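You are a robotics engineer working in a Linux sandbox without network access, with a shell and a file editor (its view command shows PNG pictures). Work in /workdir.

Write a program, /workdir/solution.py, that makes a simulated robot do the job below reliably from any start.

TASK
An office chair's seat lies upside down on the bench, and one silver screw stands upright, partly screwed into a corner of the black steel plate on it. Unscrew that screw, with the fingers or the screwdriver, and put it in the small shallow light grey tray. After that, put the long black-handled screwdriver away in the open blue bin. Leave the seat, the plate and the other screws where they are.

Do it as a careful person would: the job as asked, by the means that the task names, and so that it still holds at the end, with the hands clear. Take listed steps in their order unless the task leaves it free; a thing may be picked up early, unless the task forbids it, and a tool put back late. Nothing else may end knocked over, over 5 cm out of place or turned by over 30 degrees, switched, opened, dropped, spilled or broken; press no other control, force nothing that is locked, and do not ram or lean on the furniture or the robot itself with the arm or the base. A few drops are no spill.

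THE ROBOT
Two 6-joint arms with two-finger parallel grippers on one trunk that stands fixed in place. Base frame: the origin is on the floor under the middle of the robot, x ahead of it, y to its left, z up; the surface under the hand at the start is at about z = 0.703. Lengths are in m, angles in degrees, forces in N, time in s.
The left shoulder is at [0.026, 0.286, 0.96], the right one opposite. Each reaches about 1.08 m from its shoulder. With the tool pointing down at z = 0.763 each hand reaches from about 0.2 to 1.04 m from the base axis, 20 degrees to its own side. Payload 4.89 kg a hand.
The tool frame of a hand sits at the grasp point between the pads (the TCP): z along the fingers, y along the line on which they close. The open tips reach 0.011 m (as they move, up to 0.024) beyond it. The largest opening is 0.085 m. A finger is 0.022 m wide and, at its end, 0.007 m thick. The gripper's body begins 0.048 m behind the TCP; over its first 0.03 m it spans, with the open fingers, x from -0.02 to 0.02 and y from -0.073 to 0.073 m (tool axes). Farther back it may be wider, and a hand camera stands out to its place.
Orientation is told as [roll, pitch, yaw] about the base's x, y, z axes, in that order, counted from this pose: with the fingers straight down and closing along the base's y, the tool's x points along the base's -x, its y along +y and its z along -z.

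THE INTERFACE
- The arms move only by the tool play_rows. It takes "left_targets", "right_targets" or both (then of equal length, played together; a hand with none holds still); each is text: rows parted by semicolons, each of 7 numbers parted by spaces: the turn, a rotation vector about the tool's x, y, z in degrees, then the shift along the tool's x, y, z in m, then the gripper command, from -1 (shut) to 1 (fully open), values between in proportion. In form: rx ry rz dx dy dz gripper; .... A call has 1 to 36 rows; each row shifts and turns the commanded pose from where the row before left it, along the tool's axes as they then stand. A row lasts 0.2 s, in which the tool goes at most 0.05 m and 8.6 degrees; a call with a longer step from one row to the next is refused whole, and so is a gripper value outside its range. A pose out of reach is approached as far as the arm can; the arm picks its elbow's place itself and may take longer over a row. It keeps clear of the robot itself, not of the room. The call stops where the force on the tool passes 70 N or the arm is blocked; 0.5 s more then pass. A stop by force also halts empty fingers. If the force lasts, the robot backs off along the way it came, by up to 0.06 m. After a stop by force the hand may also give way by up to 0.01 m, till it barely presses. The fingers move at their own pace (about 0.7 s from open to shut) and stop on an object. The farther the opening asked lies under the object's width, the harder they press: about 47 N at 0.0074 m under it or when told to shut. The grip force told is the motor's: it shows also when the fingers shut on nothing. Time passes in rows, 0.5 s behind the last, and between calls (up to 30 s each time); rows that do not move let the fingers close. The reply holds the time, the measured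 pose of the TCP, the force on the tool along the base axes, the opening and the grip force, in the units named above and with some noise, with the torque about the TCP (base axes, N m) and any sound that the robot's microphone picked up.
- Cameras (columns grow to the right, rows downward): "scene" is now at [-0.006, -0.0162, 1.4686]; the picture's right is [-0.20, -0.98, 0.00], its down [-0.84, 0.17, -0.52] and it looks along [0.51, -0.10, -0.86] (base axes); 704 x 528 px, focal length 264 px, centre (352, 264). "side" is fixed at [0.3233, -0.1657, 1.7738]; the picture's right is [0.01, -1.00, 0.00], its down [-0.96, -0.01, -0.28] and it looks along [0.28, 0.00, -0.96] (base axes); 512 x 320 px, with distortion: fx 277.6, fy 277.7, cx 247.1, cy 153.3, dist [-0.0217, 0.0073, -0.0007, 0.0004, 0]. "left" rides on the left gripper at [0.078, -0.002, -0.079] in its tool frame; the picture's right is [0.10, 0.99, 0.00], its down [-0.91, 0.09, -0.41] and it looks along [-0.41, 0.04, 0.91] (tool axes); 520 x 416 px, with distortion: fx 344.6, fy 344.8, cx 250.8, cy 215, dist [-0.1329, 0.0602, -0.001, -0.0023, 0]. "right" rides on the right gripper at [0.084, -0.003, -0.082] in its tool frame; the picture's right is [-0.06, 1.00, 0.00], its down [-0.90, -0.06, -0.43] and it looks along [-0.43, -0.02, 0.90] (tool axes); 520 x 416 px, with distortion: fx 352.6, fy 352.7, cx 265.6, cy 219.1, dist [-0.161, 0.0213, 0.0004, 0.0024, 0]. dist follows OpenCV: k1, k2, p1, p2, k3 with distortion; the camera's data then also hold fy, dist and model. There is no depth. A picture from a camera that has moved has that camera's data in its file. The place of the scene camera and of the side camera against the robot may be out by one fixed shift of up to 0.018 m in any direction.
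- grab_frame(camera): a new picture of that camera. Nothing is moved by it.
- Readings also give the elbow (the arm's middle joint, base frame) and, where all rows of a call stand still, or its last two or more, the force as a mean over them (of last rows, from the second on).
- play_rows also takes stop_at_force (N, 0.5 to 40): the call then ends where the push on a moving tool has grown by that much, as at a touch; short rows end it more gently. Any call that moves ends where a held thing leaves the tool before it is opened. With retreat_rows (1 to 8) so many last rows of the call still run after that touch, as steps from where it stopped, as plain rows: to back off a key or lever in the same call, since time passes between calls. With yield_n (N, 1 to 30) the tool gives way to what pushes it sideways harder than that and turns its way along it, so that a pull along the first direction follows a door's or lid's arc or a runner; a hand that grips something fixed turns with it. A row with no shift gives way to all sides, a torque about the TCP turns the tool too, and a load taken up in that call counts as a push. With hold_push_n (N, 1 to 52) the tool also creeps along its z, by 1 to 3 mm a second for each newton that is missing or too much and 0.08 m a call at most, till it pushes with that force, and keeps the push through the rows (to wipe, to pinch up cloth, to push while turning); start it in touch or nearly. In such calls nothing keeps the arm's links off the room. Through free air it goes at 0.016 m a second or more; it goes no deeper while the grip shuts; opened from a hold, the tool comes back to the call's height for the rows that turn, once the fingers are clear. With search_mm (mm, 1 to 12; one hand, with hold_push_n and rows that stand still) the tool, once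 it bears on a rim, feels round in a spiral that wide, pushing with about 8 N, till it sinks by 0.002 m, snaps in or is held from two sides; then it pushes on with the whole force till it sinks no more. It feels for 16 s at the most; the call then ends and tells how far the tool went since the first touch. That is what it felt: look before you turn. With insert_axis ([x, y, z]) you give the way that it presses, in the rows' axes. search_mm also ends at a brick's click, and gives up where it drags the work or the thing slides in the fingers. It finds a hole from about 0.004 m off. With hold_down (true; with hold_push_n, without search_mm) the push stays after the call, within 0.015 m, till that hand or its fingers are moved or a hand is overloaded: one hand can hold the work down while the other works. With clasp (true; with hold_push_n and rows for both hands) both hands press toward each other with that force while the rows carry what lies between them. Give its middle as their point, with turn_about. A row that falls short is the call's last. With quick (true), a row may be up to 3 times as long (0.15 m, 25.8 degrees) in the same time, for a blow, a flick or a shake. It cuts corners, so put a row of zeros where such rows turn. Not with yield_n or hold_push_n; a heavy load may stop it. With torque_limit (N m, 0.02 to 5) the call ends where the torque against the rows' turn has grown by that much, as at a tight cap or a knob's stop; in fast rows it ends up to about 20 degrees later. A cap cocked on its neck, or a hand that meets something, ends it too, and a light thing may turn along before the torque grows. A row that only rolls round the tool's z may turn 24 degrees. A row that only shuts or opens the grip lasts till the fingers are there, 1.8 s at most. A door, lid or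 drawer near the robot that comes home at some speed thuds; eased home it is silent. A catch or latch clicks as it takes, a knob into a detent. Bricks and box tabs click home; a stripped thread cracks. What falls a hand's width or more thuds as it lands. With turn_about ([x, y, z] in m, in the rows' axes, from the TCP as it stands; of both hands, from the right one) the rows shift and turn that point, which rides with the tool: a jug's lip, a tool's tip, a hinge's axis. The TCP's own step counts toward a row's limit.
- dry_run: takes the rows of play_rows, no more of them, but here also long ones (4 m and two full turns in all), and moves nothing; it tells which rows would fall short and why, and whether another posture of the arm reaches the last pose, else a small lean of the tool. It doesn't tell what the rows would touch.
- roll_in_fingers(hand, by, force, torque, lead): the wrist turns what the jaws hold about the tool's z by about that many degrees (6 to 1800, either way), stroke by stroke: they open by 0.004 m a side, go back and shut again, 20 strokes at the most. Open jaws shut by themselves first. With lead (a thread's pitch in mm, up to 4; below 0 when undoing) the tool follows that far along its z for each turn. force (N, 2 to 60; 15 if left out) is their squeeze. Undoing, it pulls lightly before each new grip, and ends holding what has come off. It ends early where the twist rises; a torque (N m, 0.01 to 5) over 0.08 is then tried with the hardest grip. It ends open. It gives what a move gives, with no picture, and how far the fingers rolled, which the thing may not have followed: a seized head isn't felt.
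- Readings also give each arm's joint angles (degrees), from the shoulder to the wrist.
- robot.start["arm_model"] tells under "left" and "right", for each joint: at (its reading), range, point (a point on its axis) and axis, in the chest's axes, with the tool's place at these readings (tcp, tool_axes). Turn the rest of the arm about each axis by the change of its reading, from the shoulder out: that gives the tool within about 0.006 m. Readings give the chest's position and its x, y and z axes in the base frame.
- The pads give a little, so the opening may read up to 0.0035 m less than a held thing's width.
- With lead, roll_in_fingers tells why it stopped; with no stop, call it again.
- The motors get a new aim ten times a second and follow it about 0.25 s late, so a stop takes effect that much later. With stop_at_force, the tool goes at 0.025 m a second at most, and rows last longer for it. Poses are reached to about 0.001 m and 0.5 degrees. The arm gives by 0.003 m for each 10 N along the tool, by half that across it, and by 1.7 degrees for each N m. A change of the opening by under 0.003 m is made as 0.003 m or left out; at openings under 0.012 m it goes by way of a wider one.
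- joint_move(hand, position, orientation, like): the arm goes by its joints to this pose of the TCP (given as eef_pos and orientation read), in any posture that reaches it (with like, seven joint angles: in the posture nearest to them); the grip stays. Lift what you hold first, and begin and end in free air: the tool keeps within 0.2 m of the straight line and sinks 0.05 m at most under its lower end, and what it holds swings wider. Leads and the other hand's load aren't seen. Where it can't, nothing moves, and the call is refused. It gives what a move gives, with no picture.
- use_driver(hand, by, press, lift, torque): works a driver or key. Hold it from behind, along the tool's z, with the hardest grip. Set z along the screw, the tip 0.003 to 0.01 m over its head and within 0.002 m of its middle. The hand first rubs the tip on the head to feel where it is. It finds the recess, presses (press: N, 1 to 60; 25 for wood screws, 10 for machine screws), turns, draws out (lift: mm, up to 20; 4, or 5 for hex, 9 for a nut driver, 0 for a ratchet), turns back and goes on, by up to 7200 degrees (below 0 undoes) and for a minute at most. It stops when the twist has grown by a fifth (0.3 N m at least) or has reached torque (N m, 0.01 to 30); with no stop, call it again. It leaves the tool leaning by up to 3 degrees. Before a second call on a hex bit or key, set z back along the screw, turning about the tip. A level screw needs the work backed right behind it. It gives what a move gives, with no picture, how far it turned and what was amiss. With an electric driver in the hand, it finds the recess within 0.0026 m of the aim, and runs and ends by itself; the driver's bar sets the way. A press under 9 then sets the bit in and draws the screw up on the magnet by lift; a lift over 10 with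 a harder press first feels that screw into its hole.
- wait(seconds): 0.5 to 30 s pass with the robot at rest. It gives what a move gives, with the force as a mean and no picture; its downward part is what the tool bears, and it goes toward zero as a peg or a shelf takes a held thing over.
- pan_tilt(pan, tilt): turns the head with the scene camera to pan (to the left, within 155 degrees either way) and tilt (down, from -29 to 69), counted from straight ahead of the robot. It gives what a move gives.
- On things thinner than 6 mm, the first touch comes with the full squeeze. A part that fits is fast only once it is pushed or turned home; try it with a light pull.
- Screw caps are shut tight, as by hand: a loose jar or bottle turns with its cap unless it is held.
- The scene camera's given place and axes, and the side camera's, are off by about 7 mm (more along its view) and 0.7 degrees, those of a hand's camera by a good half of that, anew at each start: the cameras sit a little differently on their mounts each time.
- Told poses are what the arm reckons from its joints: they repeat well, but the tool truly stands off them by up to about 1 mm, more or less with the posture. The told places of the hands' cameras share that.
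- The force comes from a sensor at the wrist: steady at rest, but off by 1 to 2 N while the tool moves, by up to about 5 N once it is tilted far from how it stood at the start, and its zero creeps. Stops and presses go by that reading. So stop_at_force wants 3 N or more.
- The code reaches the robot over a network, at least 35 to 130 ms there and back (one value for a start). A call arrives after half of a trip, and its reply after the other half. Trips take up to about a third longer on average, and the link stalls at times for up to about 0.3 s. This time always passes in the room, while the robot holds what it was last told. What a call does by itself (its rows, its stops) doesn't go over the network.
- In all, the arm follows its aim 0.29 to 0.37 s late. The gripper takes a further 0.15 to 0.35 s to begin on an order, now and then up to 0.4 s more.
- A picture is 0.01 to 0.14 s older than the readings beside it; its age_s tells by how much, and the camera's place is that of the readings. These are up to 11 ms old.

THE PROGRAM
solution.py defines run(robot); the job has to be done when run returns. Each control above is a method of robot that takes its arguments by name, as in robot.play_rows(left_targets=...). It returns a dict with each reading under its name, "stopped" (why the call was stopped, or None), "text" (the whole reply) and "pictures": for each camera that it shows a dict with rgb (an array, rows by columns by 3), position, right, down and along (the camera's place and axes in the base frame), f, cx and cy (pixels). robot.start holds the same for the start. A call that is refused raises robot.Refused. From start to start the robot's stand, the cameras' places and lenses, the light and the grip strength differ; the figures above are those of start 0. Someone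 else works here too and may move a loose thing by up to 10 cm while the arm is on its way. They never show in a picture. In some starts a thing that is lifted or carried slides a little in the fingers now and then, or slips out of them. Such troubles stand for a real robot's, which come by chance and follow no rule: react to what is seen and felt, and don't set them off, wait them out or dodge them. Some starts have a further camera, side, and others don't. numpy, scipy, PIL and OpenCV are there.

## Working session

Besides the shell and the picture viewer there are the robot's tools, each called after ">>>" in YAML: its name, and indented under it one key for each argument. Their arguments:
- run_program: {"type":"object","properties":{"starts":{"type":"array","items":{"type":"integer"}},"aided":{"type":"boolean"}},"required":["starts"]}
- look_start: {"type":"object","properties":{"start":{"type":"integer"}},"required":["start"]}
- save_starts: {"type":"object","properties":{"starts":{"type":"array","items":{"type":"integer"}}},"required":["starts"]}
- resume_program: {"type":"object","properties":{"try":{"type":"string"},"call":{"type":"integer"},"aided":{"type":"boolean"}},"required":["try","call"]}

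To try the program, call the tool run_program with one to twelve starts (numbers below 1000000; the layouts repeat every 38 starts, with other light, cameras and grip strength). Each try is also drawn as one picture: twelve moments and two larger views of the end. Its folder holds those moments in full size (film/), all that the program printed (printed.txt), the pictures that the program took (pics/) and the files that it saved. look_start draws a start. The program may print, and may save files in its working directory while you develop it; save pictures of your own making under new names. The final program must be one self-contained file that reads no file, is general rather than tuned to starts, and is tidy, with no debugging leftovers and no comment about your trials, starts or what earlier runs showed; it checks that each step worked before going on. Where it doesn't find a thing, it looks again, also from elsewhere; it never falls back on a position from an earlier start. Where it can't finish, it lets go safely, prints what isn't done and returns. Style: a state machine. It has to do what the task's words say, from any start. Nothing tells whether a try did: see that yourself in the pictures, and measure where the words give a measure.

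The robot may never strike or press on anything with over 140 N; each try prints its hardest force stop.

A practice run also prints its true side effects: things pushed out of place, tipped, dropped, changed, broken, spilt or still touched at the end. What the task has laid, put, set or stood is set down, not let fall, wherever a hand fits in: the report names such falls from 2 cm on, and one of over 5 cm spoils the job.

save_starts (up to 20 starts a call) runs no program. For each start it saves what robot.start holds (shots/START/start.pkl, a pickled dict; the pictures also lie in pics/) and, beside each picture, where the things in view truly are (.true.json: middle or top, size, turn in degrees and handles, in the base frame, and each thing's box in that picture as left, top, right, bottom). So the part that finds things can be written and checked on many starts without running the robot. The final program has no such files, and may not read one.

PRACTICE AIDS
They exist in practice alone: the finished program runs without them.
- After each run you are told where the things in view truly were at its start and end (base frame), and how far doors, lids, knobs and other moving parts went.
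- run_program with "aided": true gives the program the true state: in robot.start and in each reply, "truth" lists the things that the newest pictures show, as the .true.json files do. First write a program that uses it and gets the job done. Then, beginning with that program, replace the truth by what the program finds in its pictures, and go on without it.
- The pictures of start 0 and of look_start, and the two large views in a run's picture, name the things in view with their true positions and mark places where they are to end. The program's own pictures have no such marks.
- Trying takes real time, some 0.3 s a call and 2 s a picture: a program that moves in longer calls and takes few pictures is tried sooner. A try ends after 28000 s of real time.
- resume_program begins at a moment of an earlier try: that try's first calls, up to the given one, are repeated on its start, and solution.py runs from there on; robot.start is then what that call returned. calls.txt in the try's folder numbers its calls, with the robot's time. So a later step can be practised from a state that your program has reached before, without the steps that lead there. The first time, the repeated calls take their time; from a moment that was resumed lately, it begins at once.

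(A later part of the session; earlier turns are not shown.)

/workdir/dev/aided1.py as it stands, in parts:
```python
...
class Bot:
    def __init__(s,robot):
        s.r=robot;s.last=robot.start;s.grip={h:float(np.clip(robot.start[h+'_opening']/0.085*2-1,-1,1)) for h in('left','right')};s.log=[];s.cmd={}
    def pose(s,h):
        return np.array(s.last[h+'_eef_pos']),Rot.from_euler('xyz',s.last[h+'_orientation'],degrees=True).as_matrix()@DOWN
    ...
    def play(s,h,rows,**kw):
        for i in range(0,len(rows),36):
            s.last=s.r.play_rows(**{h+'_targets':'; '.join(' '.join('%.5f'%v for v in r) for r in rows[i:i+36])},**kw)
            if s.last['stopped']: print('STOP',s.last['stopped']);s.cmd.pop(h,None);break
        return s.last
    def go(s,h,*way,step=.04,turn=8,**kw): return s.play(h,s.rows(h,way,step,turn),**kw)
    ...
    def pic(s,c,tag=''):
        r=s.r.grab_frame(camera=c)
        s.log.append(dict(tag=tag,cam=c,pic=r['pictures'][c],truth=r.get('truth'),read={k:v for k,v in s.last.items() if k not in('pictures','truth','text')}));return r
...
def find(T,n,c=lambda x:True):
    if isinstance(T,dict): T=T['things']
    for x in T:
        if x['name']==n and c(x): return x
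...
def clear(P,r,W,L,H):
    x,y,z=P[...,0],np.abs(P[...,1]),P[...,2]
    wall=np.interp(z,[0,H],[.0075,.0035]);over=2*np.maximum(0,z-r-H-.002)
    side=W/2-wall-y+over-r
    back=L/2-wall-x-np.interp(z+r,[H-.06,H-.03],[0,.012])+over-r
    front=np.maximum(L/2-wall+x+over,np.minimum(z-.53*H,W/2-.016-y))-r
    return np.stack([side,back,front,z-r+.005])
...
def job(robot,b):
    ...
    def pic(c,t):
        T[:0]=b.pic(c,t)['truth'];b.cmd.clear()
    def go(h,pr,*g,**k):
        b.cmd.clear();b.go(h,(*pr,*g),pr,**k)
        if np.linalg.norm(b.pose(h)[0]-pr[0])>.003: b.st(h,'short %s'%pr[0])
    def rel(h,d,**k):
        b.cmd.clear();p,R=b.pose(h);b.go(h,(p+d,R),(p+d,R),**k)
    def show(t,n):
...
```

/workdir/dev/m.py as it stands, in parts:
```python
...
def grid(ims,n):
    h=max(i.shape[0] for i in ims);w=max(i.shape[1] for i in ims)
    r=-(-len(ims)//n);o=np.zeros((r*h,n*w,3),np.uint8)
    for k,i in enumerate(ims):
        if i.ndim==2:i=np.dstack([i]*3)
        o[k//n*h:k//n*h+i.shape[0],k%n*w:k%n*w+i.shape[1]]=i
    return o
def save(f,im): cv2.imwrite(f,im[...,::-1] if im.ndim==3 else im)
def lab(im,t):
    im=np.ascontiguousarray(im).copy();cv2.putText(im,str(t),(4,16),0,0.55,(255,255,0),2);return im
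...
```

>>> run_program:
  starts: [40,43,100,85]
  aided: true

```text
start 40: the program ran to its end; ended at 239 s after 153 calls; force stops 0; side effects: none; picture: runs/007_start40/film.png
truly, at the start (base frame, m): long cross-head screwdriver middle [0.852, 0.073, 0.789], turned 176.0 degrees; blue parts bin middle [0.44, -0.036, 0.765], turned -105.0 degrees; castor wheel middle [0.709, -0.37, 0.743], turned to -0.0 degrees (shut 0.0, open 360.0); castor wheel middle [0.603, -0.366, 0.743], turned to -0.0 degrees (shut 0.0, open 360.0); gas lift outer tube middle [0.981, 0.212, 1.092], slid to -0.0 (shut 0.0, open 0.1); castor wheel middle [0.867, -0.422, 0.804], turned to 0.0 degrees (shut 0.0, open 360.0); chair castor middle [0.704, -0.35, 0.725], turned 7.0 degrees; chair castor middle [0.612, -0.347, 0.725], turned -33.0 degrees; tilt tension knob middle [0.895, 0.193, 0.86], turned to 0.0 degrees (shut 0.0, open 720.0); chair castor middle [0.884, -0.419, 0.783], turned -93.0 degrees; castor wheel middle [0.9, -0.424, 0.804], turned to 0.0 degrees (shut 0.0, open 360.0); castor wheel middle [0.71, -0.372, 0.71], turned to 0.1 degrees (shut 0.0, open 360.0); castor wheel middle [0.602, -0.368, 0.71], turned to 0.1 degrees (shut 0.0, open 360.0); machine screw middle [0.688, -0.196, 0.71], turned -27.0 degrees; machine screw middle [0.652, -0.186, 0.71], turned -29.0 degrees; flat washer middle [0.763, -0.302, 0.702], turned -43.0 degrees
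truly, at the end (base frame, m): long cross-head screwdriver middle [0.443, -0.032, 0.718], turned -166.0 degrees; blue parts bin middle [0.44, -0.036, 0.765], turned -105.0 degrees; scrubbing brush middle [0.496, -0.67, 0.743], turned -94.0 degrees; castor wheel middle [0.537, -0.828, 0.804], turned to 0.0 degrees (shut 0.0, open 360.0); castor wheel middle [0.57, -0.83, 0.804], turned to 0.0 degrees (shut 0.0, open 360.0); chair castor middle [0.554, -0.825, 0.783], turned -93.0 degrees; mobile phone middle [0.551, 0.204, 0.705], turned -17.0 degrees; sponge middle [0.525, -0.453, 0.717]
truly, parts that move: castor wheel turns from 0 (shut) to 360 (open) degrees: -0 at the start, -0 to -0 on the way, -0 at the end; castor wheel turns from 0 (shut) to 360 (open) degrees: -0 at the start, -0 to -0 on the way, -0 at the end; gas lift outer tube slides from 0 (shut) to 100 (open) mm: -0 at the start, -0 to -0 on the way, -0 at the end; castor wheel turns from 0 (shut) to 360 (open) degrees: 0 at the start, 0 to 0 on the way, 0 at the end; tilt tension knob turns from 0 (shut) to 720 (open) degrees: 0 at the start, 0 to 0 on the way, 0 at the end; castor wheel turns from 0 (shut) to 360 (open) degrees: 0 at the start, 0 to 0 on the way, 0 at the end; castor wheel turns from 0 (shut) to 360 (open) degrees: 0.1 at the start, 0.1 to 0.1 on the way, 0.1 at the end; castor wheel turns from 0 (shut) to 360 (open) degrees: 0.1 at the start, 0.1 to 0.1 on the way, 0.1 at the end
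9] 176.0 88 tool [-0.0561  0.0004  0.2515]
   d2 long cross-head screwdriver [0.852, 0.073, 0.789] 176.0 88 tool [-0.0199  0.0002  0.1606]
   d3 long cross-head screwdriver [0.852, 0.073, 0.789] 176.0 88 tool [-0.004  0.001  0.135]
   d3 long cross-head screwdriver [0.852, 0.073, 0.789] 176.0 88 tool [-0.0053 -0.0004  0.0753]
   d3 long cross-head screwdriver [0.852, 0.073, 0.789] 176.0 88 tool [-0.005  -0.0004  0.0151]
grip t 203.3 [0.8471, 0.0738, 0.8043] [0.4, 0.3, -4.2] F [-0.3, 1.2, 1.1] M [-0.06, -0.05, 0.0] op 0.0196 35.4 [14.9, 62.1, 0.0, 44.6, 106.2, 90.3, 10.7]
   d4 long cross-head screwdriver [0.852, 0.075, 0.789] -172.0 88 tool [-0.0049  0.0014  0.0153]
   d5 long cross-head screwdriver [0.802, 0.055, 0.939] -169.0 88 tool [-0.0049  0.0006  0.0162]
lifted t 207.2 [0.7971, 0.0547, 0.9552] [0.3, 0.2, -4.1] F [-0.3, 0.2, -1.0] M [-0.04, -0.08, 0.0] op 0.0196 35.4 [17.1, 49.5, 0.0, 46.2, 95.3, 90.3, 13.0]
   b1 blue parts bin [0.44, -0.036, 0.765] -105.0 0 tool [-0.0726  0.0001  0.2896]
   b1 scrubbing brush [0.496, -0.67, 0.743] -94.0 0 tool [ 0.0848 -0.6159  0.3268]
   b1 long cross-head screwdriver [0.4, -0.049, 1.044] -152.0 83 tool [-0.0059  0.0008  0.0154]
plan 0.0022400190485125917 [0.0013 0.0039] [ -1.0182   0.1171 208.1259]
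   b2 blue parts bin [0.44, -0.036, 0.765] -105.0 0 tool [-0.0041 -0.0065  0.1319]
   b2 scrubbing brush [0.496, -0.67, 0.743] -94.0 0 tool [ 0.1198 -0.631   0.1478]
   b2 long cross-head screwdriver [0.441, -0.03, 0.881] -159.0 87 tool [-0.0054  0.0004  0.0159]
STOP stopped in row 13 (left hand): the force on the tool changed by as much as was asked; the commanded pose now lies on the row's line, as far along as the tool got
in [ 0.4374 -0.0335  0.7393] t 220.7 [0.4383, -0.0337, 0.733] [1.0, -0.1, 13.3] F [-0.4, 0.3, -0.7] M [-0.05, -0.11, 0.02] op 0.0196 35.9 [37.4, 37.1, 0.0, 108.3, 144.7, 90.7, 50.7]
   b3 blue parts bin [0.44, -0.036, 0.765] -105.0 0 tool [-0.0012 -0.0021 -0.032 ]
   b3 scrubbing brush [0.496, -0.67, 0.743] -94.0 0 tool [ 0.0902 -0.6322 -0.0212]
   b3 long cross-head screwdriver [0.443, -0.031, 0.717] -167.0 86 tool [-0.0052  0.0013  0.016 ]
   b4 long cross-head screwdriver [0.443, -0.032, 0.718] -166.0 88 tool [-0.006   0.0004  0.0151]
   b5 blue parts bin [0.44, -0.036, 0.765] -105.0 0 tool [-0.0785  0.001   0.3084]
   b5 scrubbing brush [0.496, -0.67, 0.743] -94.0 0 tool [-0.5968 -0.3625  0.378 ]
   b5 long cross-head screwdriver [0.443, -0.032, 0.718] -166.0 88 tool [-0.0732  0.006   0.3551]

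start 43: the program ran to its end; ended at 202 s after 135 calls; force stops 0; side effects: none; picture: runs/007_start43/film.png
truly, at the start (base frame, m): long cross-head screwdriver middle [0.848, 0.183, 0.78], turned -27.0 degrees; blue parts bin middle [0.445, 0.037, 0.754], turned -74.0 degrees; castor wheel middle [0.64, -0.275, 0.734], turned to -0.0 degrees (shut 0.0, open 360.0); tilt tension knob middle [0.879, 0.309, 0.851], turned to 0.0 degrees (shut 0.0, open 720.0); chair castor middle [0.647, -0.255, 0.716], turned -28.0 degrees; mobile phone middle [0.551, 0.345, 0.696], turned 176.0 degrees; gas lift outer tube middle [0.962, 0.336, 1.083], slid to -0.0 (shut 0.0, open 0.1); castor wheel middle [0.747, -0.269, 0.734], turned to -0.0 degrees (shut 0.0, open 360.0); castor wheel middle [0.64, -0.277, 0.701], turned to 0.1 degrees (shut 0.0, open 360.0); chair castor middle [0.74, -0.249, 0.716], turned 12.0 degrees; machine screw middle [0.68, -0.11, 0.701], turned -29.0 degrees; gas lift middle [0.962, 0.336, 0.901], turned -88.0 degrees; machine screw middle [0.889, 0.401, 0.772], turned 98.0 degrees; machine screw middle [0.847, 0.245, 0.777], turned -72.0 degrees; machine screw middle [0.716, -0.12, 0.701], turned -26.0 degrees; sponge middle [0.539, -0.383, 0.708]
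truly, at the end (base frame, m): long cross-head screwdriver middle [0.445, 0.033, 0.709], turned 44.0 degrees; blue parts bin middle [0.445, 0.037, 0.754], turned -74.0 degrees; scrubbing brush middle [0.511, -0.54, 0.734], turned -49.0 degrees; castor wheel middle [0.618, -0.741, 0.795], turned to 0.0 degrees (shut 0.0, open 360.0); castor wheel middle [0.651, -0.739, 0.795], turned to 0.0 degrees (shut 0.0, open 360.0); chair castor middle [0.635, -0.737, 0.774], turned -88.0 degrees
truly, parts that move: castor wheel turns from 0 (shut) to 360 (open) degrees: -0 at the start, -0 to -0 on the way, -0 at the end; tilt tension knob turns from 0 (shut) to 720 (open) degrees: 0 at the start, 0 to 0 on the way, 0 at the end; gas lift outer tube slides from 0 (shut) to 100 (open) mm: -0 at the start, -0 to -0 on the way, -0 at the end; castor wheel turns from 0 (shut) to 360 (open) degrees: -0 at the start, -0 to -0 on the way, -0 at the end; castor wheel turns from 0 (shut) to 360 (open) degrees: 0.1 at the start, 0.1 to 0.1 on the way, 0.1 at the end; tilt housing turns from 0 (shut) to 10 (open) degrees: -0 at the start, -0 to -0 on the way, -0 at the end; castor wheel turns from 0 (shut) to 360 (open) degrees: 0 at the start, 0 to 0 on the way, 0 at the end; castor wheel turns from 0 (shut) to 360 (open) degrees: 0 at the start, 0 to 0 on the way, 0 at the end
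ng cross-head screwdriver [0.848, 0.183, 0.78] -27.0 88 tool [-0.0588 -0.0002  0.2528]
   d2 long cross-head screwdriver [0.848, 0.183, 0.78] -27.0 88 tool [-0.019  -0.0011  0.1609]
   d3 long cross-head screwdriver [0.848, 0.183, 0.78] -27.0 88 tool [0.0062 0.0007 0.1345]
   d3 long cross-head screwdriver [0.848, 0.183, 0.78] -27.0 88 tool [0.0043 0.0005 0.0752]
   d3 long cross-head screwdriver [0.848, 0.183, 0.78] -27.0 88 tool [ 0.0055 -0.0005  0.0148]
grip t 166.9 [0.8531, 0.1809, 0.7948] [0.2, -0.1, -26.9] F [0.4, -0.1, 0.2] M [0.03, 0.03, 0.0] op 0.0196 60.1 [7.5, 57.1, 0.0, 56.2, 113.4, 90.2, -19.4]
   d4 long cross-head screwdriver [0.848, 0.184, 0.78] -29.0 88 tool [0.006  0.0004 0.0148]
   d5 long cross-head screwdriver [0.798, 0.165, 0.93] -25.0 88 tool [0.006  0.0012 0.0145]
lifted t 170.8 [0.8027, 0.1612, 0.9445] [0.4, -0.2, -26.9] F [-0.1, 0.0, -2.0] M [0.04, 0.03, 0.0] op 0.0196 59.7 [9.5, 43.2, 0.0, 59.2, 102.7, 90.3, -17.4]
   b1 blue parts bin [0.445, 0.037, 0.754] -74.0 0 tool [-0.0715  0.0002  0.2909]
   b1 scrubbing brush [0.511, -0.54, 0.734] -49.0 0 tool [ 0.3307 -0.4154  0.3476]
   b1 long cross-head screwdriver [0.411, -0.003, 1.035] -113.0 93 tool [0.0053 0.0003 0.0155]
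plan 0.004744592561605726 [-0.0014 -0.0042] [-1.0851 -0.1543 28.7938]
   b2 blue parts bin [0.445, 0.037, 0.754] -74.0 0 tool [-0.0076 -0.0027  0.1325]
   b2 scrubbing brush [0.511, -0.54, 0.734] -49.0 0 tool [ 0.3705 -0.4433  0.1574]
   b2 long cross-head screwdriver [0.436, 0.031, 0.871] 31.0 89 tool [0.0052 0.0004 0.0157]
STOP stopped in row 13 (left hand): the force on the tool changed by as much as was asked; the commanded pose now lies on the row's line, as far along as the tool got
in [0.4482 0.0369 0.7298] t 183.9 [0.4485, 0.0362, 0.7231] [-1.0, -0.4, 45.0] F [-0.2, -0.4, -1.1] M [0.02, -0.02, -0.01] op 0.0196 59.5 [30.5, 34.7, 0.0, 117.5, 153.2, 90.1, 75.5]
   b3 blue parts bin [0.445, 0.037, 0.754] -74.0 0 tool [ 0.0017  0.0025 -0.031 ]
   b3 scrubbing brush [0.511, -0.54, 0.734] -49.0 0 tool [ 0.3632 -0.4518 -0.0056]
   b3 long cross-head screwdriver [0.445, 0.033, 0.708] 24.0 86 tool [0.0048 0.0005 0.0151]
   b4 long cross-head screwdriver [0.445, 0.033, 0.709] 44.0 88 tool [0.0047 0.0004 0.0144]
   b5 blue parts bin [0.445, 0.037, 0.754] -74.0 0 tool [-0.0791 -0.0005  0.3078]
   b5 scrubbing brush [0.511, -0.54, 0.734] -49.0 0 tool [-0.3267 -0.5247  0.3486]
   b5 long cross-head screwdriver [0.445, 0.033, 0.709] 44.0 88 tool [-0.0765 -0.0044  0.3527]

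start 100: the program ran to its end; ended at 219 s after 135 calls; force stops 0; side effects: none; picture: runs/007_start100/film.png
truly, at the start (base frame, m): long cross-head screwdriver middle [0.929, -0.033, 0.782], turned -16.0 degrees; blue parts bin middle [0.468, -0.119, 0.752], turned -108.0 degrees; castor wheel middle [0.657, -0.448, 0.736], turned to -0.0 degrees (shut 0.0, open 360.0); chair castor middle [0.666, -0.429, 0.718], turned -34.0 degrees; castor wheel middle [0.657, -0.45, 0.703], turned to 0.1 degrees (shut 0.0, open 360.0); castor wheel middle [0.764, -0.454, 0.736], turned to -0.0 degrees (shut 0.0, open 360.0); mobile phone middle [0.649, 0.125, 0.698], turned -168.0 degrees; machine screw middle [0.707, -0.268, 0.703], turned -37.0 degrees; sponge middle [0.59, -0.513, 0.71]; chair castor middle [0.759, -0.434, 0.718], turned 6.0 degrees; machine screw middle [0.742, -0.283, 0.703], turned -34.0 degrees; screw tray middle [0.74, -0.252, 0.705], turned -96.0 degrees; machine screw middle [0.733, -0.221, 0.703], turned -154.0 degrees; castor wheel middle [0.765, -0.456, 0.703], turned to 0.1 degrees (shut 0.0, open 360.0); machine screw middle [0.761, -0.237, 0.703], turned 1.0 degrees; flat washer middle [0.794, -0.436, 0.695], turned -82.0 degrees
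truly, at the end (base frame, m): long cross-head screwdriver middle [0.466, -0.119, 0.711], turned 49.0 degrees; blue parts bin middle [0.467, -0.119, 0.752], turned -108.0 degrees; scrubbing brush middle [0.545, -0.673, 0.736], turned -105.0 degrees; sponge middle [0.59, -0.513, 0.71]
truly, parts that move: castor wheel turns from 0 (shut) to 360 (open) degrees: -0 at the start, -0 to -0 on the way, -0 at the end; castor wheel turns from 0 (shut) to 360 (open) degrees: 0.1 at the start, 0.1 to 0.1 on the way, 0.1 at the end; castor wheel turns from 0 (shut) to 360 (open) degrees: -0 at the start, -0 to -0 on the way, -0 at the end; castor wheel turns from 0 (shut) to 360 (open) degrees: 0.1 at the start, 0.1 to 0.1 on the way, 0.1 at the end; gas lift outer tube slides from 0 (shut) to 100 (open) mm: -0 at the start, -0 to -0 on the way, -0 at the end; tilt tension knob turns from 0 (shut) to 720 (open) degrees: 0 at the start, 0 to 0 on the way, 0 at the end; tilt housing turns from 0 (shut) to 10 (open) degrees: -0 at the start, -0 to -0 on the way, -0 at the end; seat height lever turns from 0 (shut) to 9 (open) degrees: -0 at the start, -0 to -0 on the way, -0 at the end
ol [-0.0587 -0.0002  0.252 ]
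   d2 long cross-head screwdriver [0.929, -0.033, 0.782] -16.0 88 tool [-0.0189 -0.001   0.1604]
   d3 long cross-head screwdriver [0.929, -0.033, 0.782] -16.0 88 tool [0.0389 0.0069 0.129 ]
   d3 long cross-head screwdriver [0.929, -0.033, 0.782] -16.0 88 tool [0.0225 0.0046 0.0705]
   d3 long cross-head screwdriver [0.929, -0.033, 0.782] -16.0 88 tool [ 0.0054 -0.0002  0.0139]
grip t 179.7 [0.9302, -0.0324, 0.7964] [-3.0, -16.8, -15.4] F [-0.7, -0.8, 2.1] M [0.13, -0.04, 0.07] op 0.0195 74.4 [19.1, 77.9, 0.0, 19.5, 114.4, 88.1, 3.6]
   d4 long cross-head screwdriver [0.929, -0.034, 0.782] -17.0 88 tool [ 0.0049 -0.0011  0.0137]
   d5 long cross-head screwdriver [0.879, -0.054, 0.932] -27.0 88 tool [ 0.0049 -0.0015  0.0136]
lifted t 183.9 [0.8804, -0.052, 0.9463] [-3.4, -16.6, -15.7] F [0.0, 0.1, -1.3] M [0.01, 0.06, 0.0] op 0.0195 74.4 [21.3, 62.8, 0.0, 28.0, 107.6, 88.2, 5.4]
   b1 blue parts bin [0.468, -0.119, 0.752] -108.0 0 tool [-0.071  -0.0004  0.2883]
   b1 scrubbing brush [0.545, -0.673, 0.736] -105.0 0 tool [ 0.0128 -0.5531  0.3131]
   b1 long cross-head screwdriver [0.417, -0.134, 1.032] -171.0 109 tool [ 0.0049 -0.0011  0.0135]
plan 0.00370798849038753 [-0.0014  0.0005] [-7.8209  1.211  28.0902]
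   b2 blue parts bin [0.468, -0.119, 0.752] -108.0 0 tool [0.0268 0.0072 0.1348]
   b2 scrubbing brush [0.545, -0.673, 0.736] -105.0 0 tool [ 0.0638 -0.5476  0.1976]
   b2 long cross-head screwdriver [0.456, -0.117, 0.875] -65.0 89 tool [ 0.0051 -0.0008  0.0134]
STOP stopped in row 13 (left hand): the force on the tool changed by as much as was asked; the commanded pose now lies on the row's line, as far along as the tool got
in [ 0.4676 -0.115   0.7311] t 198.2 [0.4678, -0.1156, 0.7261] [-11.5, -15.6, 13.2] F [-0.9, -1.1, 2.0] M [0.18, -0.06, 0.08] op 0.0195 74.7 [43.6, 44.6, 0.0, 105.4, 168.3, 96.4, 54.1]
   b3 blue parts bin [0.468, -0.119, 0.752] -108.0 0 tool [-0.0064 -0.0083 -0.0239]
   b3 scrubbing brush [0.545, -0.673, 0.736] -105.0 0 tool [ 0.0475 -0.5537  0.0886]
   b3 long cross-head screwdriver [0.467, -0.119, 0.712] -64.0 88 tool [ 0.0053 -0.0004  0.0135]
   b4 long cross-head screwdriver [0.466, -0.119, 0.711] 48.0 85 tool [ 0.0058 -0.0004  0.0144]
   b5 blue parts bin [0.467, -0.119, 0.752] -108.0 0 tool [-0.0781 -0.      0.308 ]
   b5 scrubbing brush [0.545, -0.673, 0.736] -105.0 0 tool [-0.5641 -0.2709  0.3683]
   b5 long cross-head screwdriver [0.466, -0.119, 0.711] 49.0 85 tool [-0.0738 -0.0007  0.3487]

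start 85: the program crashed; ended at 6 s after 6 calls; force stops 0; side effects: none; picture: runs/007_start85/film.png
truly, at the start (base frame, m): long cross-head screwdriver middle [0.946, 0.056, 0.797], turned 175.0 degrees; blue parts bin middle [0.499, -0.086, 0.773], turned -79.0 degrees; castor wheel middle [0.683, -0.382, 0.75], turned to -0.0 degrees (shut 0.0, open 360.0); sponge middle [0.591, -0.449, 0.725]; chair castor middle [0.693, -0.363, 0.733], turned -35.0 degrees
truly, at the end (base frame, m): long cross-head screwdriver middle [0.946, 0.056, 0.797], turned 175.0 degrees; blue parts bin middle [0.499, -0.086, 0.773], turned -79.0 degrees; scrubbing brush middle [0.547, -0.61, 0.751], turned -129.0 degrees; gas lift outer tube middle [1.083, 0.182, 1.1], slid to -0.0 (shut 0.0, open 0.1); castor wheel middle [0.6, -0.841, 0.812], turned to 0.0 degrees (shut 0.0, open 360.0)
truly, parts that move: castor wheel turns from 0 (shut) to 360 (open) degrees: -0 at the start, -0 to -0 on the way, 0 at the end; gas lift outer tube slides from 0 (shut) to 100 (open) mm: -0 at the start, -0 to -0 on the way, -0 at the end
Traceback (most recent call last):
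  File "solution.py", line 100, in run
    try: job(robot,b)
         ~~~^^^^^^^^^
  File "solution.py", line 118, in job
    c=np.array(find(T,'tilt tension knob')['centre'])+[-.03,-.01,-.08]
               ~~~~~~~~~~~~~~~~~~~~~~~~~~~^^^^^^^^^^
TypeError: 'NoneType' object is not subscriptable
```

```bash
cd /workdir; for s in 40 43 100; do echo == $s; grep -E "^screw|touch|free|down|t[23] (mach|screw)|short" runs/007_start$s/printed.txt | cut -c1-130; done; grep turned runs/007_start100/printed.txt | cut -c1-125; cd dev; python3 -c "
from m import *
ims=[]
for s in (40,100):
  L=pickle.load(open('../runs/007_start%d/log.pkl'%s,'rb'))
  ims+=[lab(cv2.resize(l['pic']['rgb'],(330,264),interpolation=cv2.INTER_AREA),'%d %s'%(i,l['tag'])) for i,l in enumerate(L) if i in (2,3,12,13,16,17,18,20,21,23,25,26,27,28,29,31,32,33)]
save('../v/a.png',grid(ims,6))
"
```

```text
== 40
screw [0.857 0.132 0.8  ] 13.0
short [0.857 0.132 0.815] t 25.1 [0.8576, 0.1315, 0.8251] [-0.1, 0.0, 18.0] F [-0.5, 0.6, 1.0] M [-0.08, -0.08, 0.01] op 0.0 25.8 
touch 0.0251 t 25.1 [0.8576, 0.1315, 0.8251] [-0.1, 0.0, 18.0] F [-0.5, 0.6, 1.0] M [-0.08, -0.08, 0.01] op 0.0 25.8 [10.8, 58.5, 
short [0.857  0.132  0.8161] t 63.7 [0.8556, 0.1349, 0.8159] [0.3, 0.0, 18.1] F [-2.1, -0.1, 1.3] M [-0.06, 0.04, 0.04] op 0.022 0
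short [0.857  0.132  0.8163] t 75.3 [0.8556, 0.1353, 0.8158] [0.6, 0.1, 17.9] F [-2.9, -1.5, 0.5] M [-0.05, 0.1, 0.07] op 0.0224 1
short [0.857  0.132  0.8169] t 108.7 [0.8559, 0.1355, 0.8168] [0.2, 0.1, 18.6] F [-2.9, -0.4, 0.8] M [0.01, 0.09, 0.05] op 0.0224 
short [0.857  0.132  0.8173] t 130.9 [0.856, 0.1349, 0.8163] [0.4, -0.2, 18.5] F [-1.9, 0.3, 0.2] M [-0.11, 0.05, 0.03] op 0.022 0
short [0.857  0.132  0.8175] t 142.0 [0.8561, 0.1349, 0.8171] [0.5, 0.2, 18.0] F [-1.8, 0.4, 0.2] M [-0.05, 0.01, 0.03] op 0.022 0
free 12
   t2 machine screw [0.666, -0.159, 0.785] -132.0 15 tool [0.0019 0.0009 0.0301]
   t2 machine screw [0.671, -0.135, 0.71] -147.0 81 tool [0.0246 0.0251 0.1017]
   t2 machine screw [0.652, -0.186, 0.71] -29.0 81 tool [ 0.025  -0.0293  0.1016]
   t2 screw tray [0.682, -0.166, 0.712] -88.0 0 tool [ 0.0039 -0.0002  0.1051]
   t2 machine screw [0.702, -0.148, 0.71] 8.0 81 tool [-0.0078  0.0235  0.1103]
   t2 machine screw [0.688, -0.196, 0.71] -27.0 81 tool [-0.011  -0.0264  0.1112]
short [ 0.6772 -0.1662  0.7373] t 185.1 [0.6769, -0.1663, 0.7467] [-0.1, -24.9, 2.0] F [0.0, -0.2, -0.2] M [0.0, -0.01, 0.0] op 0.
down [ 0.6772 -0.1662  0.7433] t 185.1 [0.6769, -0.1663, 0.7467] [-0.1, -24.9, 2.0] F [0.0, -0.2, -0.2] M [0.0, -0.01, 0.0] op 0.0
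   t3 machine screw [0.683, -0.163, 0.71] -93.0 81 tool [-0.0037  0.003   0.125 ]
   t3 machine screw [0.672, -0.136, 0.71] -147.0 81 tool [0.0159 0.0246 0.1251]
   t3 screw tray [0.682, -0.166, 0.712] -88.0 0 tool [-0.0039 -0.0001  0.123 ]
   t3 machine screw [0.702, -0.148, 0.71] 8.0 81 tool [-0.0164  0.0237  0.1252]
   t3 machine screw [0.689, -0.196, 0.71] -27.0 81 tool [-0.0208 -0.0259  0.1249]
   t3 machine screw [0.653, -0.186, 0.71] -29.0 81 tool [ 0.0165 -0.0289  0.1248]
== 43
screw [0.847 0.245 0.791] 18.0
short [0.847 0.245 0.806] t 26.2 [0.8469, 0.245, 0.8149] [0.2, 0.0, 22.8] F [-0.1, 0.3, 0.6] M [-0.03, 0.0, 0.01] op 0.0 40.6 [3.0
touch 0.0239 t 26.2 [0.8469, 0.245, 0.8149] [0.2, 0.0, 22.8] F [-0.1, 0.3, 0.6] M [-0.03, 0.0, 0.01] op 0.0 40.6 [3.0, 52.7, 0.0, 
free 9
   t2 machine screw [0.694, -0.084, 0.777] -123.0 15 tool [0.0004 0.0005 0.0294]
   t2 machine screw [0.698, -0.059, 0.701] -146.0 81 tool [0.025  0.0255 0.1014]
   t2 machine screw [0.68, -0.11, 0.701] -29.0 81 tool [ 0.0244 -0.0286  0.1017]
   t2 screw tray [0.709, -0.09, 0.703] -88.0 0 tool [0.0043 0.0001 0.1051]
   t2 machine screw [0.729, -0.072, 0.701] 9.0 81 tool [-0.0074  0.0239  0.1103]
   t2 machine screw [0.716, -0.12, 0.701] -26.0 81 tool [-0.0115 -0.0256  0.1115]
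short [ 0.7042 -0.0902  0.7283] t 148.0 [0.7041, -0.0903, 0.7358] [-0.1, -24.9, 2.2] F [0.2, -0.7, 0.4] M [0.08, 0.06, 0.04] op 0.
down [ 0.7042 -0.0902  0.7343] t 148.0 [0.7041, -0.0903, 0.7358] [-0.1, -24.9, 2.2] F [0.2, -0.7, 0.4] M [0.08, 0.06, 0.04] op 0.0
   t3 machine screw [0.707, -0.089, 0.701] -91.0 81 tool [-0.0013 -0.0003  0.1244]
   t3 machine screw [0.698, -0.059, 0.701] -146.0 81 tool [0.0175 0.0247 0.1244]
   t3 screw tray [0.709, -0.09, 0.703] -88.0 0 tool [-0.0035 -0.0005  0.1224]
   t3 machine screw [0.729, -0.072, 0.701] 9.0 81 tool [-0.0161  0.0232  0.1244]
   t3 machine screw [0.716, -0.12, 0.701] -26.0 81 tool [-0.0204 -0.0263  0.1244]
   t3 machine screw [0.68, -0.11, 0.701] -29.0 81 tool [ 0.0168 -0.0293  0.1244]
== 100
screw [0.923 0.044 0.794] 12.0
short [0.9213 0.0448 0.8089] t 27.2 [0.9205, 0.0454, 0.8176] [-3.8, -4.3, 17.3] F [0.0, -0.6, 0.9] M [0.08, -0.03, 0.02] op 0.0 58
touch 0.0236 t 27.2 [0.9205, 0.0454, 0.8176] [-3.8, -4.3, 17.3] F [0.0, -0.6, 0.9] M [0.08, -0.03, 0.02] op 0.0 58.5 [15.1, 76.4, 
free 9
   t2 machine screw [0.726, -0.247, 0.779] -159.0 19 tool [-0.0013  0.0005  0.0296]
   t2 machine screw [0.733, -0.221, 0.703] -154.0 81 tool [0.0205 0.0276 0.1023]
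   t2 machine screw [0.707, -0.268, 0.703] -37.0 81 tool [ 0.0289 -0.0255  0.1002]
   t2 screw tray [0.74, -0.252, 0.705] -96.0 0 tool [0.0036 0.0007 0.1049]
   t2 machine screw [0.742, -0.283, 0.703] -34.0 81 tool [-0.0078 -0.0278  0.1101]
   t2 machine screw [0.761, -0.237, 0.703] 1.0 81 tool [-0.0101  0.022   0.1106]
short [ 0.7352 -0.2515  0.7303] t 158.8 [0.7358, -0.2511, 0.7421] [-0.1, -25.2, -6.1] F [-0.1, -1.0, 1.0] M [0.14, 0.07, 0.11] op 
down [ 0.7352 -0.2515  0.7363] t 158.8 [0.7358, -0.2511, 0.7421] [-0.1, -25.2, -6.1] F [-0.1, -1.0, 1.0] M [0.14, 0.07, 0.11] op 0
   t3 machine screw [0.741, -0.254, 0.703] -113.0 81 tool [-0.0049 -0.0019  0.1258]
   t3 machine screw [0.733, -0.221, 0.703] -154.0 81 tool [0.0138 0.0262 0.1223]
   t3 screw tray [0.74, -0.252, 0.705] -96.0 0 tool [-0.0035 -0.0005  0.1235]
   t3 machine screw [0.707, -0.268, 0.703] -37.0 81 tool [ 0.0222 -0.0268  0.124 ]
   t3 machine screw [0.761, -0.237, 0.703] 1.0 81 tool [-0.0178  0.0209  0.1261]
   t3 machine screw [0.742, -0.283, 0.703] -34.0 81 tool [-0.0156 -0.0288  0.1284]
 turned t 36.5 [0.9217, 0.0452, 0.8095] [-5.1, 3.0, 96.9] F [2.1, 2.6, -0.6] M [0.11, -0.09, 0.02] op 0.0136 19.1 [15.1, 76.8
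 turned t 48.3 [0.9215, 0.0453, 0.81] [-5.7, 2.9, 96.9] F [1.1, 5.3, 0.6] M [0.09, -0.11, -0.01] op 0.0136 23.3 [15.2, 75.8, 
 turned t 60.1 [0.9215, 0.0451, 0.8102] [-5.4, 3.0, 96.7] F [-1.6, 4.4, 0.1] M [0.12, 0.0, 0.0] op 0.0133 12.3 [15.1, 76.3, 0
 turned t 72.2 [0.9217, 0.0444, 0.8105] [-5.5, 3.0, 96.9] F [-0.4, 3.8, 0.0] M [0.07, 0.03, 0.01] op 0.0133 13.9 [15.2, 76.3,
 turned t 83.8 [0.9218, 0.0442, 0.8102] [-5.2, 2.8, 97.1] F [-0.2, 2.8, -0.1] M [0.08, -0.07, 0.01] op 0.0133 16.8 [15.2, 77.
 turned t 96.6 [0.9218, 0.0441, 0.81] [-5.3, 2.9, 96.8] F [-0.7, 0.4, 0.4] M [0.01, -0.05, -0.02] op 0.0136 21.2 [15.2, 76.8,
 turned t 108.0 [0.9217, 0.0449, 0.8112] [-5.1, 3.1, 97.1] F [-2.2, 3.3, 0.2] M [0.04, -0.11, 0.01] op 0.0133 20.3 [15.1, 76.
 turned t 119.7 [0.9216, 0.0447, 0.8113] [-5.3, 3.1, 96.8] F [-0.7, 3.6, 0.0] M [0.03, -0.1, -0.01] op 0.0133 13.9 [15.1, 76.
 turned t 131.1 [0.9216, 0.0452, 0.811] [-5.1, 3.2, 96.8] F [-1.2, 3.4, -0.2] M [0.04, -0.07, -0.01] op 0.0136 20.4 [15.0, 76
 turned t 142.7 [0.9217, 0.0446, 0.8116] [-5.5, 2.8, 97.0] F [2.4, 2.2, 0.5] M [0.15, -0.11, 0.02] op 0.0136 19.8 [15.2, 76.3
```

View /workdir/v/a.png

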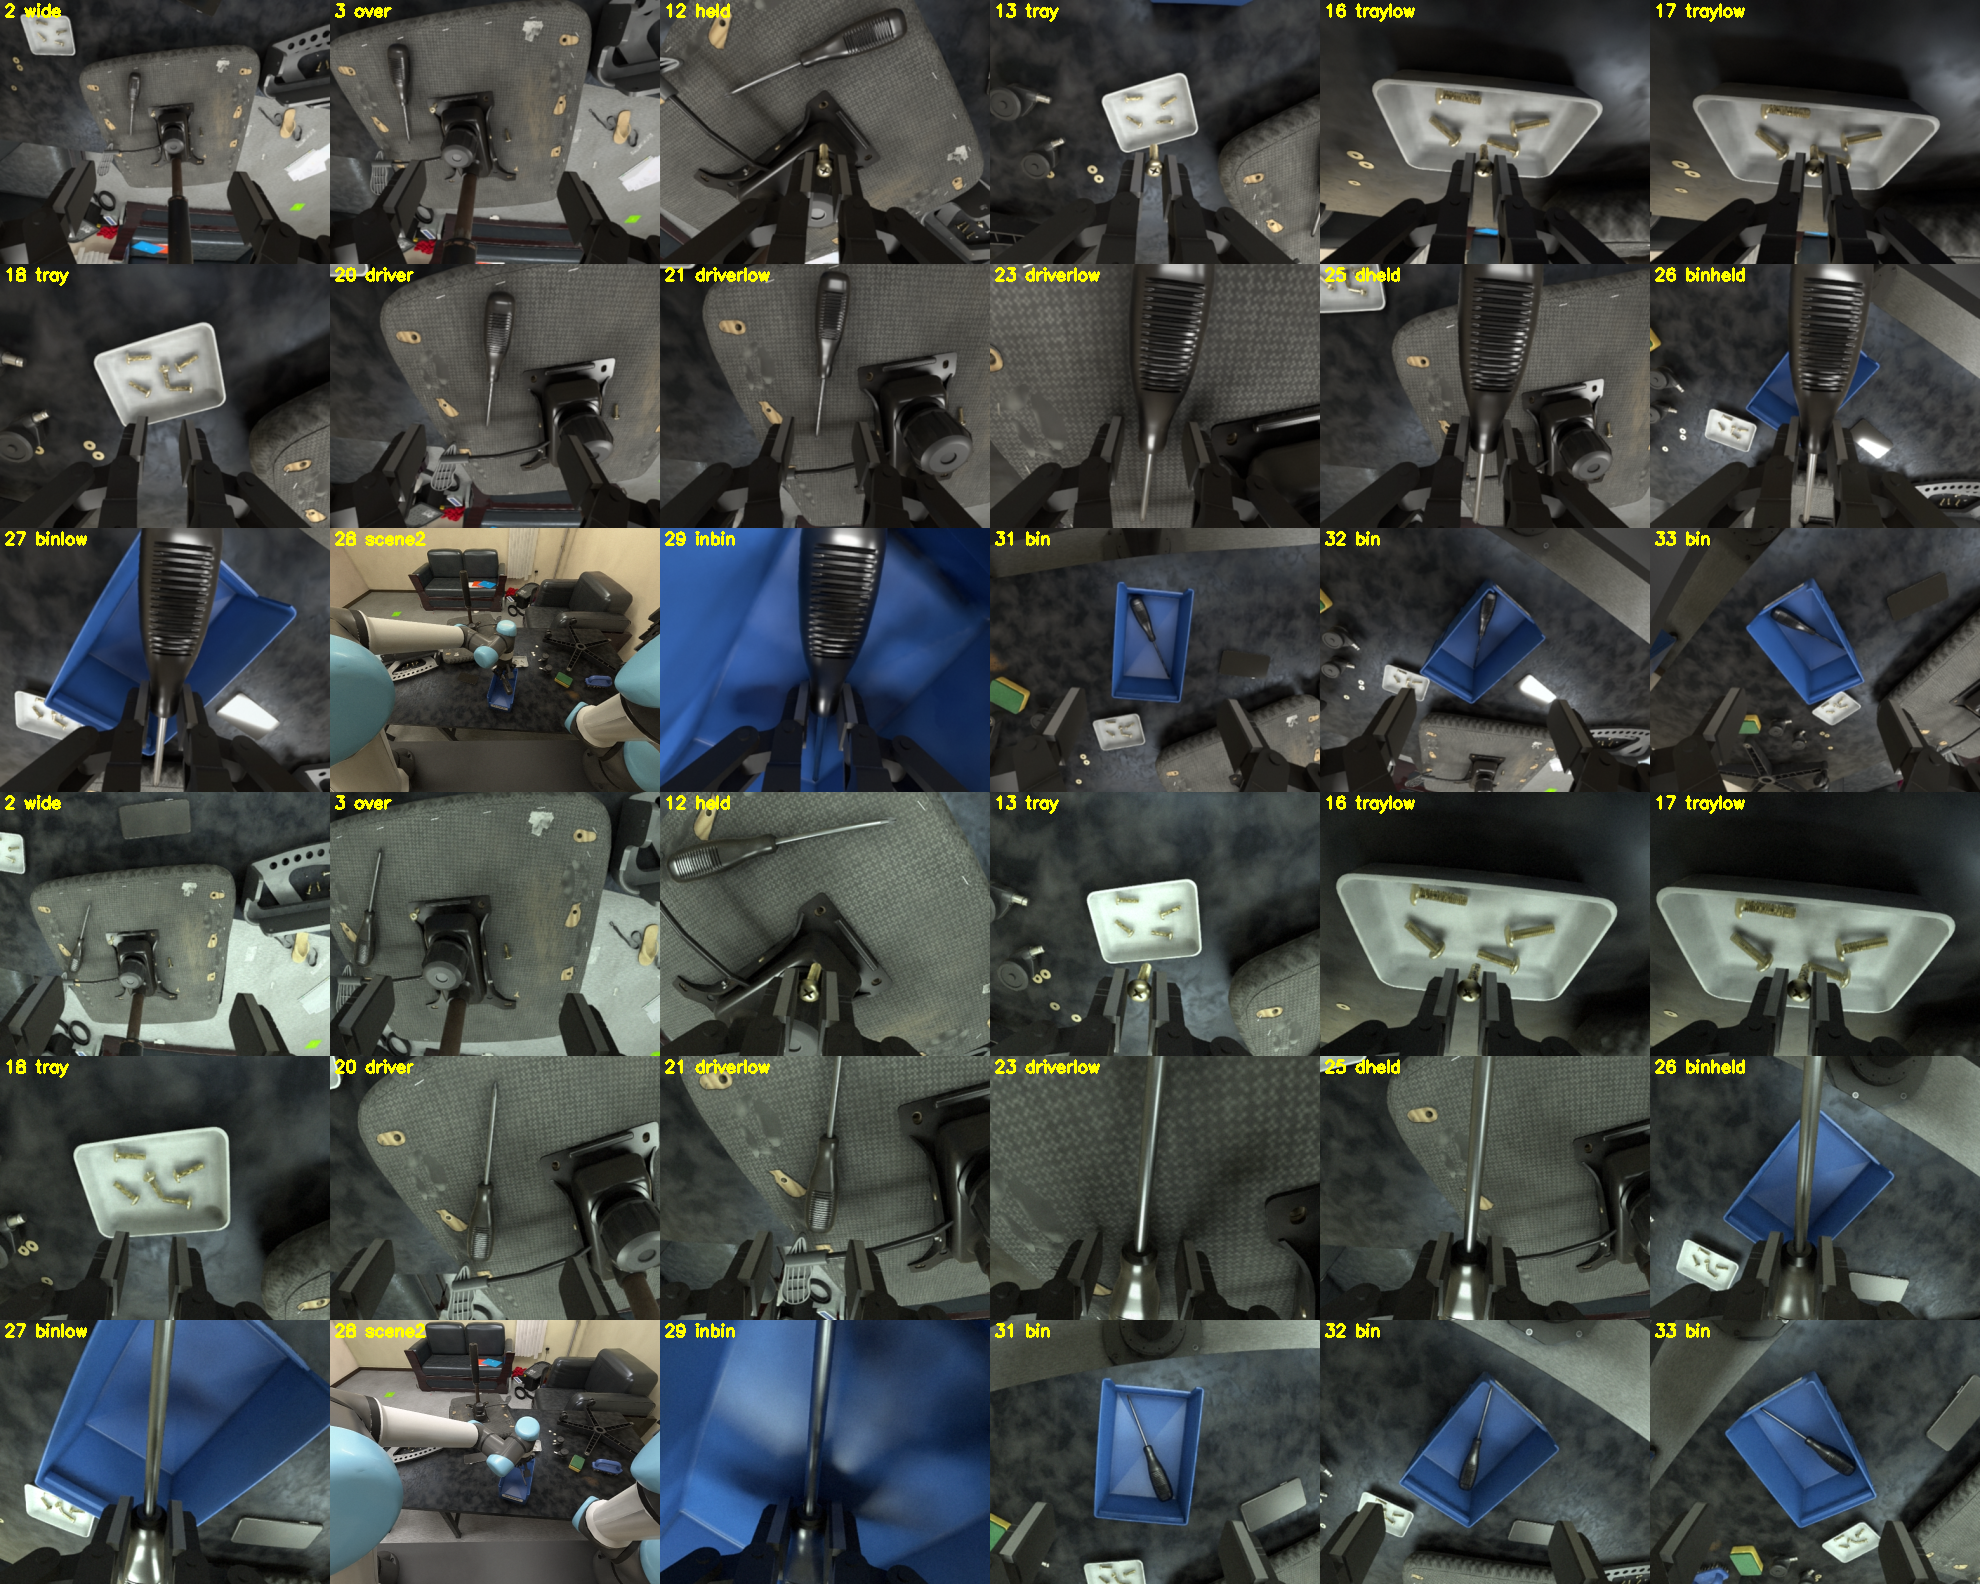

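```bash
cd /workdir; grep -E "turned|short" runs/007_start40/printed.txt | cut -c1-150 | head -20; grep -E "turned|short" runs/007_start43/printed.txt | cut -c1-130 | head -8; sed -n 28,42p runs/007_start40/calls.txt
```

```text
short [0.857 0.132 0.815] t 25.1 [0.8576, 0.1315, 0.8251] [-0.1, 0.0, 18.0] F [-0.5, 0.6, 1.0] M [-0.08, -0.08, 0.01] op 0.0 25.8 [10.8, 58.5, 0.0, 48
 turned t 33.6 [0.8573, 0.1327, 0.8161] [-0.2, 0.4, 98.0] F [2.9, -2.7, 1.6] M [-0.11, 0.04, 0.02] op 0.0131 18.2 [10.6, 58.7, 0.0, 49.6, 108.6, 89.6,
 turned t 44.8 [0.8574, 0.1318, 0.8166] [0.0, -0.1, 98.1] F [3.2, -2.7, -0.1] M [-0.08, -0.1, 0.01] op 0.0131 19.1 [10.8, 58.9, 0.0, 49.0, 107.9, 90.1
 turned t 56.8 [0.8575, 0.1313, 0.8162] [0.3, 0.3, 97.9] F [2.8, -6.7, 1.2] M [-0.12, -0.15, -0.02] op 0.0131 19.2 [10.7, 59.1, 0.0, 48.7, 107.7, 89.7
short [0.857  0.132  0.8161] t 63.7 [0.8556, 0.1349, 0.8159] [0.3, 0.0, 18.1] F [-2.1, -0.1, 1.3] M [-0.06, 0.04, 0.04] op 0.022 0.0 [10.7, 58.7, 0.0,
 turned t 68.3 [0.8573, 0.1319, 0.8163] [0.1, 0.1, 98.0] F [2.8, -9.0, 0.6] M [-0.22, -0.1, -0.02] op 0.0131 20.2 [10.7, 59.0, 0.0, 48.9, 107.8, 89.9,
short [0.857  0.132  0.8163] t 75.3 [0.8556, 0.1353, 0.8158] [0.6, 0.1, 17.9] F [-2.9, -1.5, 0.5] M [-0.05, 0.1, 0.07] op 0.0224 1.0 [10.7, 58.8, 0.0,
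 turned t 80.0 [0.8575, 0.1328, 0.8161] [-0.1, -0.2, 97.9] F [1.2, -8.5, 1.2] M [-0.16, 0.04, -0.01] op 0.0131 19.8 [10.8, 58.9, 0.0, 49.1, 108.0, 90.
 turned t 91.0 [0.8571, 0.1336, 0.8161] [-0.3, -0.1, 97.8] F [0.9, -6.2, 1.6] M [-0.18, -0.03, -0.01] op 0.0131 17.9 [10.7, 58.7, 0.0, 49.5, 108.5, 90
 turned t 101.9 [0.8573, 0.1316, 0.8172] [0.0, -0.1, 97.8] F [1.1, -7.8, 1.7] M [-0.27, 0.03, -0.03] op 0.0131 19.3 [10.8, 58.9, 0.0, 48.9, 107.8, 90.
short [0.857  0.132  0.8169] t 108.7 [0.8559, 0.1355, 0.8168] [0.2, 0.1, 18.6] F [-2.9, -0.4, 0.8] M [0.01, 0.09, 0.05] op 0.0224 0.6 [10.6, 58.7, 0.0
 turned t 113.1 [0.8572, 0.1328, 0.8175] [0.1, -0.2, 97.8] F [-0.3, -6.2, 1.5] M [-0.16, -0.03, -0.02] op 0.0131 20.4 [10.7, 59.0, 0.0, 48.7, 107.5, 9
 turned t 124.1 [0.8573, 0.1329, 0.8176] [0.0, 0.1, 97.9] F [3.2, -6.9, 0.8] M [-0.11, -0.02, -0.01] op 0.0131 21.2 [10.7, 58.8, 0.0, 49.1, 107.9, 89.
short [0.857  0.132  0.8173] t 130.9 [0.856, 0.1349, 0.8163] [0.4, -0.2, 18.5] F [-1.9, 0.3, 0.2] M [-0.11, 0.05, 0.03] op 0.022 0.6 [10.7, 58.7, 0.0,
 turned t 135.2 [0.8572, 0.1317, 0.817] [-0.4, -0.2, 97.9] F [2.6, -6.3, 0.8] M [-0.26, -0.1, 0.0] op 0.0131 19.2 [10.9, 58.7, 0.0, 49.4, 108.5, 90.3,
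short [0.857  0.132  0.8175] t 142.0 [0.8561, 0.1349, 0.8171] [0.5, 0.2, 18.0] F [-1.8, 0.4, 0.2] M [-0.05, 0.01, 0.03] op 0.022 0.6 [10.7, 58.8, 0.0,
 turned t 146.6 [0.8571, 0.1328, 0.8174] [0.0, 0.1, 97.9] F [0.6, -6.9, 1.5] M [-0.11, 0.04, 0.0] op 0.0131 20.0 [10.7, 58.8, 0.0, 49.2, 108.0, 89.9, 
 turned t 157.6 [0.8572, 0.1323, 0.8172] [0.0, -0.1, 97.9] F [-0.5, -3.8, 1.2] M [-0.11, 0.0, -0.01] op 0.0131 19.6 [10.8, 58.9, 0.0, 48.9, 107.8, 90.
 turned t 169.4 [0.8572, 0.1335, 0.8184] [0.0, -0.3, 98.1] F [-1.5, -2.1, 0.9] M [-0.1, 0.01, 0.0] op 0.0131 19.1 [10.8, 58.8, 0.0, 48.9, 107.7, 90.3,
short [ 0.6772 -0.1662  0.7373] t 185.1 [0.6769, -0.1663, 0.7467] [-0.1, -24.9, 2.0] F [0.0, -0.2, -0.2] M [0.0, -0.01, 0.0] op 0.0131 18.6 [39.0, 59.
short [0.847 0.245 0.806] t 26.2 [0.8469, 0.245, 0.8149] [0.2, 0.0, 22.8] F [-0.1, 0.3, 0.6] M [-0.03, 0.0, 0.01] op 0.0 40.6 [3.0
 turned t 34.7 [0.8468, 0.2446, 0.8066] [-0.1, -0.1, 103.2] F [0.4, 0.6, 2.1] M [-0.09, 0.13, 0.0] op 0.0136 17.9 [3.1, 53.1, 0.0,
 turned t 45.6 [0.8469, 0.2446, 0.8074] [0.3, 0.1, 103.2] F [-0.1, -2.1, -0.5] M [-0.1, 0.04, -0.02] op 0.0136 17.5 [2.9, 53.2, 0.
 turned t 56.6 [0.8466, 0.2449, 0.8062] [-0.2, 0.0, 102.9] F [0.6, 0.4, -0.2] M [-0.06, 0.1, 0.02] op 0.0131 17.2 [3.0, 53.0, 0.0,
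 turned t 67.7 [0.8469, 0.2448, 0.8074] [0.2, -0.1, 102.9] F [0.1, -0.2, -0.5] M [0.01, 0.08, 0.0] op 0.0136 16.9 [3.0, 53.2, 0.0,
 turned t 78.3 [0.8467, 0.2448, 0.8076] [-0.1, -0.1, 102.8] F [0.1, 0.4, -0.6] M [-0.06, 0.05, 0.0] op 0.0136 17.9 [3.0, 53.0, 0.0
 turned t 88.8 [0.8469, 0.2445, 0.8075] [0.2, 0.0, 102.5] F [0.0, -2.9, -0.3] M [-0.05, 0.03, -0.02] op 0.0131 16.5 [3.0, 53.1, 0.
 turned t 99.7 [0.8469, 0.2451, 0.8076] [0.3, -0.5, 102.9] F [-3.6, 0.4, 0.2] M [0.0, 0.17, -0.01] op 0.0131 16.8 [3.1, 53.3, 0.0,
28 33.6 s play_rows
29 34.7 s play_rows
30 35.8 s play_rows
31 37.1 s play_rows
32 40.2 s play_rows
33 41.7 s play_rows
34 44.8 s play_rows
35 45.9 s play_rows
36 46.9 s play_rows
37 48.7 s play_rows
38 51.7 s play_rows
39 53.6 s play_rows
40 56.8 s play_rows
41 57.8 s play_rows
42 58.9 s play_rows
```

```bash
cd /workdir; python3 - <<'E'
s=open('dev/aided1.py').read()
s=s.replace("    try: job(robot,b)\n","    import contextlib\n    try:\n        with open('out.txt','w') as f,contextlib.redirect_stdout(f): job(robot,b)\n")
s=s.replace("c=np.array(find(T,'tilt tension knob')['centre'])+[-.03,-.01,-.08]","c=np.array(find(T,'long cross-head screwdriver')['centre'])+[0,.10,-.01]")
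s=s.replace("T[:0]=b.pic(c,t)['truth'];b.cmd.clear()","T[:0]=b.pic(c,t)['truth']")
s=s.replace("b.cmd.clear();b.go(h,(*pr,*g),pr,**k)","""b.go(h,(*pr,*g),pr,**k)
        if h in b.cmd and b.last[h+'_gripper_force']<3:
            (p,R),(q,Q)=b.cmd[h],b.pose(h);b.cmd[h]=((p+q)/2,R@Rot.from_rotvec(Rot.from_matrix(R.T@Q).as_rotvec()/2).as_matrix())""")
s=s.replace("b.cmd.clear();p,R=b.pose(h);","p,R=b.cmd.get(h) or b.pose(h);")
s=s.replace("            if s.last['stopped']:","""            for x in s.last.get('truth',[]):
                if x['name'] in('screw tray','blue parts bin','long cross-head screwdriver','mobile phone'):
                    o=s.seen.get(x['name'],x['centre']);s.seen[x['name']]=x['centre']
                    if np.linalg.norm(np.subtract(o,x['centre']))>.004 and ('driver' not in x['name'] or s.last['left_gripper_force']<3): print('MOVED',x['name'],o,x['centre'],s.last['time'],s.last[h+'_eef_pos'],len(s.log))
            for ln in s.last['text'].split('\\n'):
                if not ln.startswith(('time','left','right','chest','head','stopped')): print('TEXT',ln)
            if s.last['stopped']:""")
s=s.replace("s.log=[];","s.log=[];s.seen={};")
open('solution.py','w').write(s);open('dev/aided2.py','w').write(s)
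E
```

```text
(no output)
```

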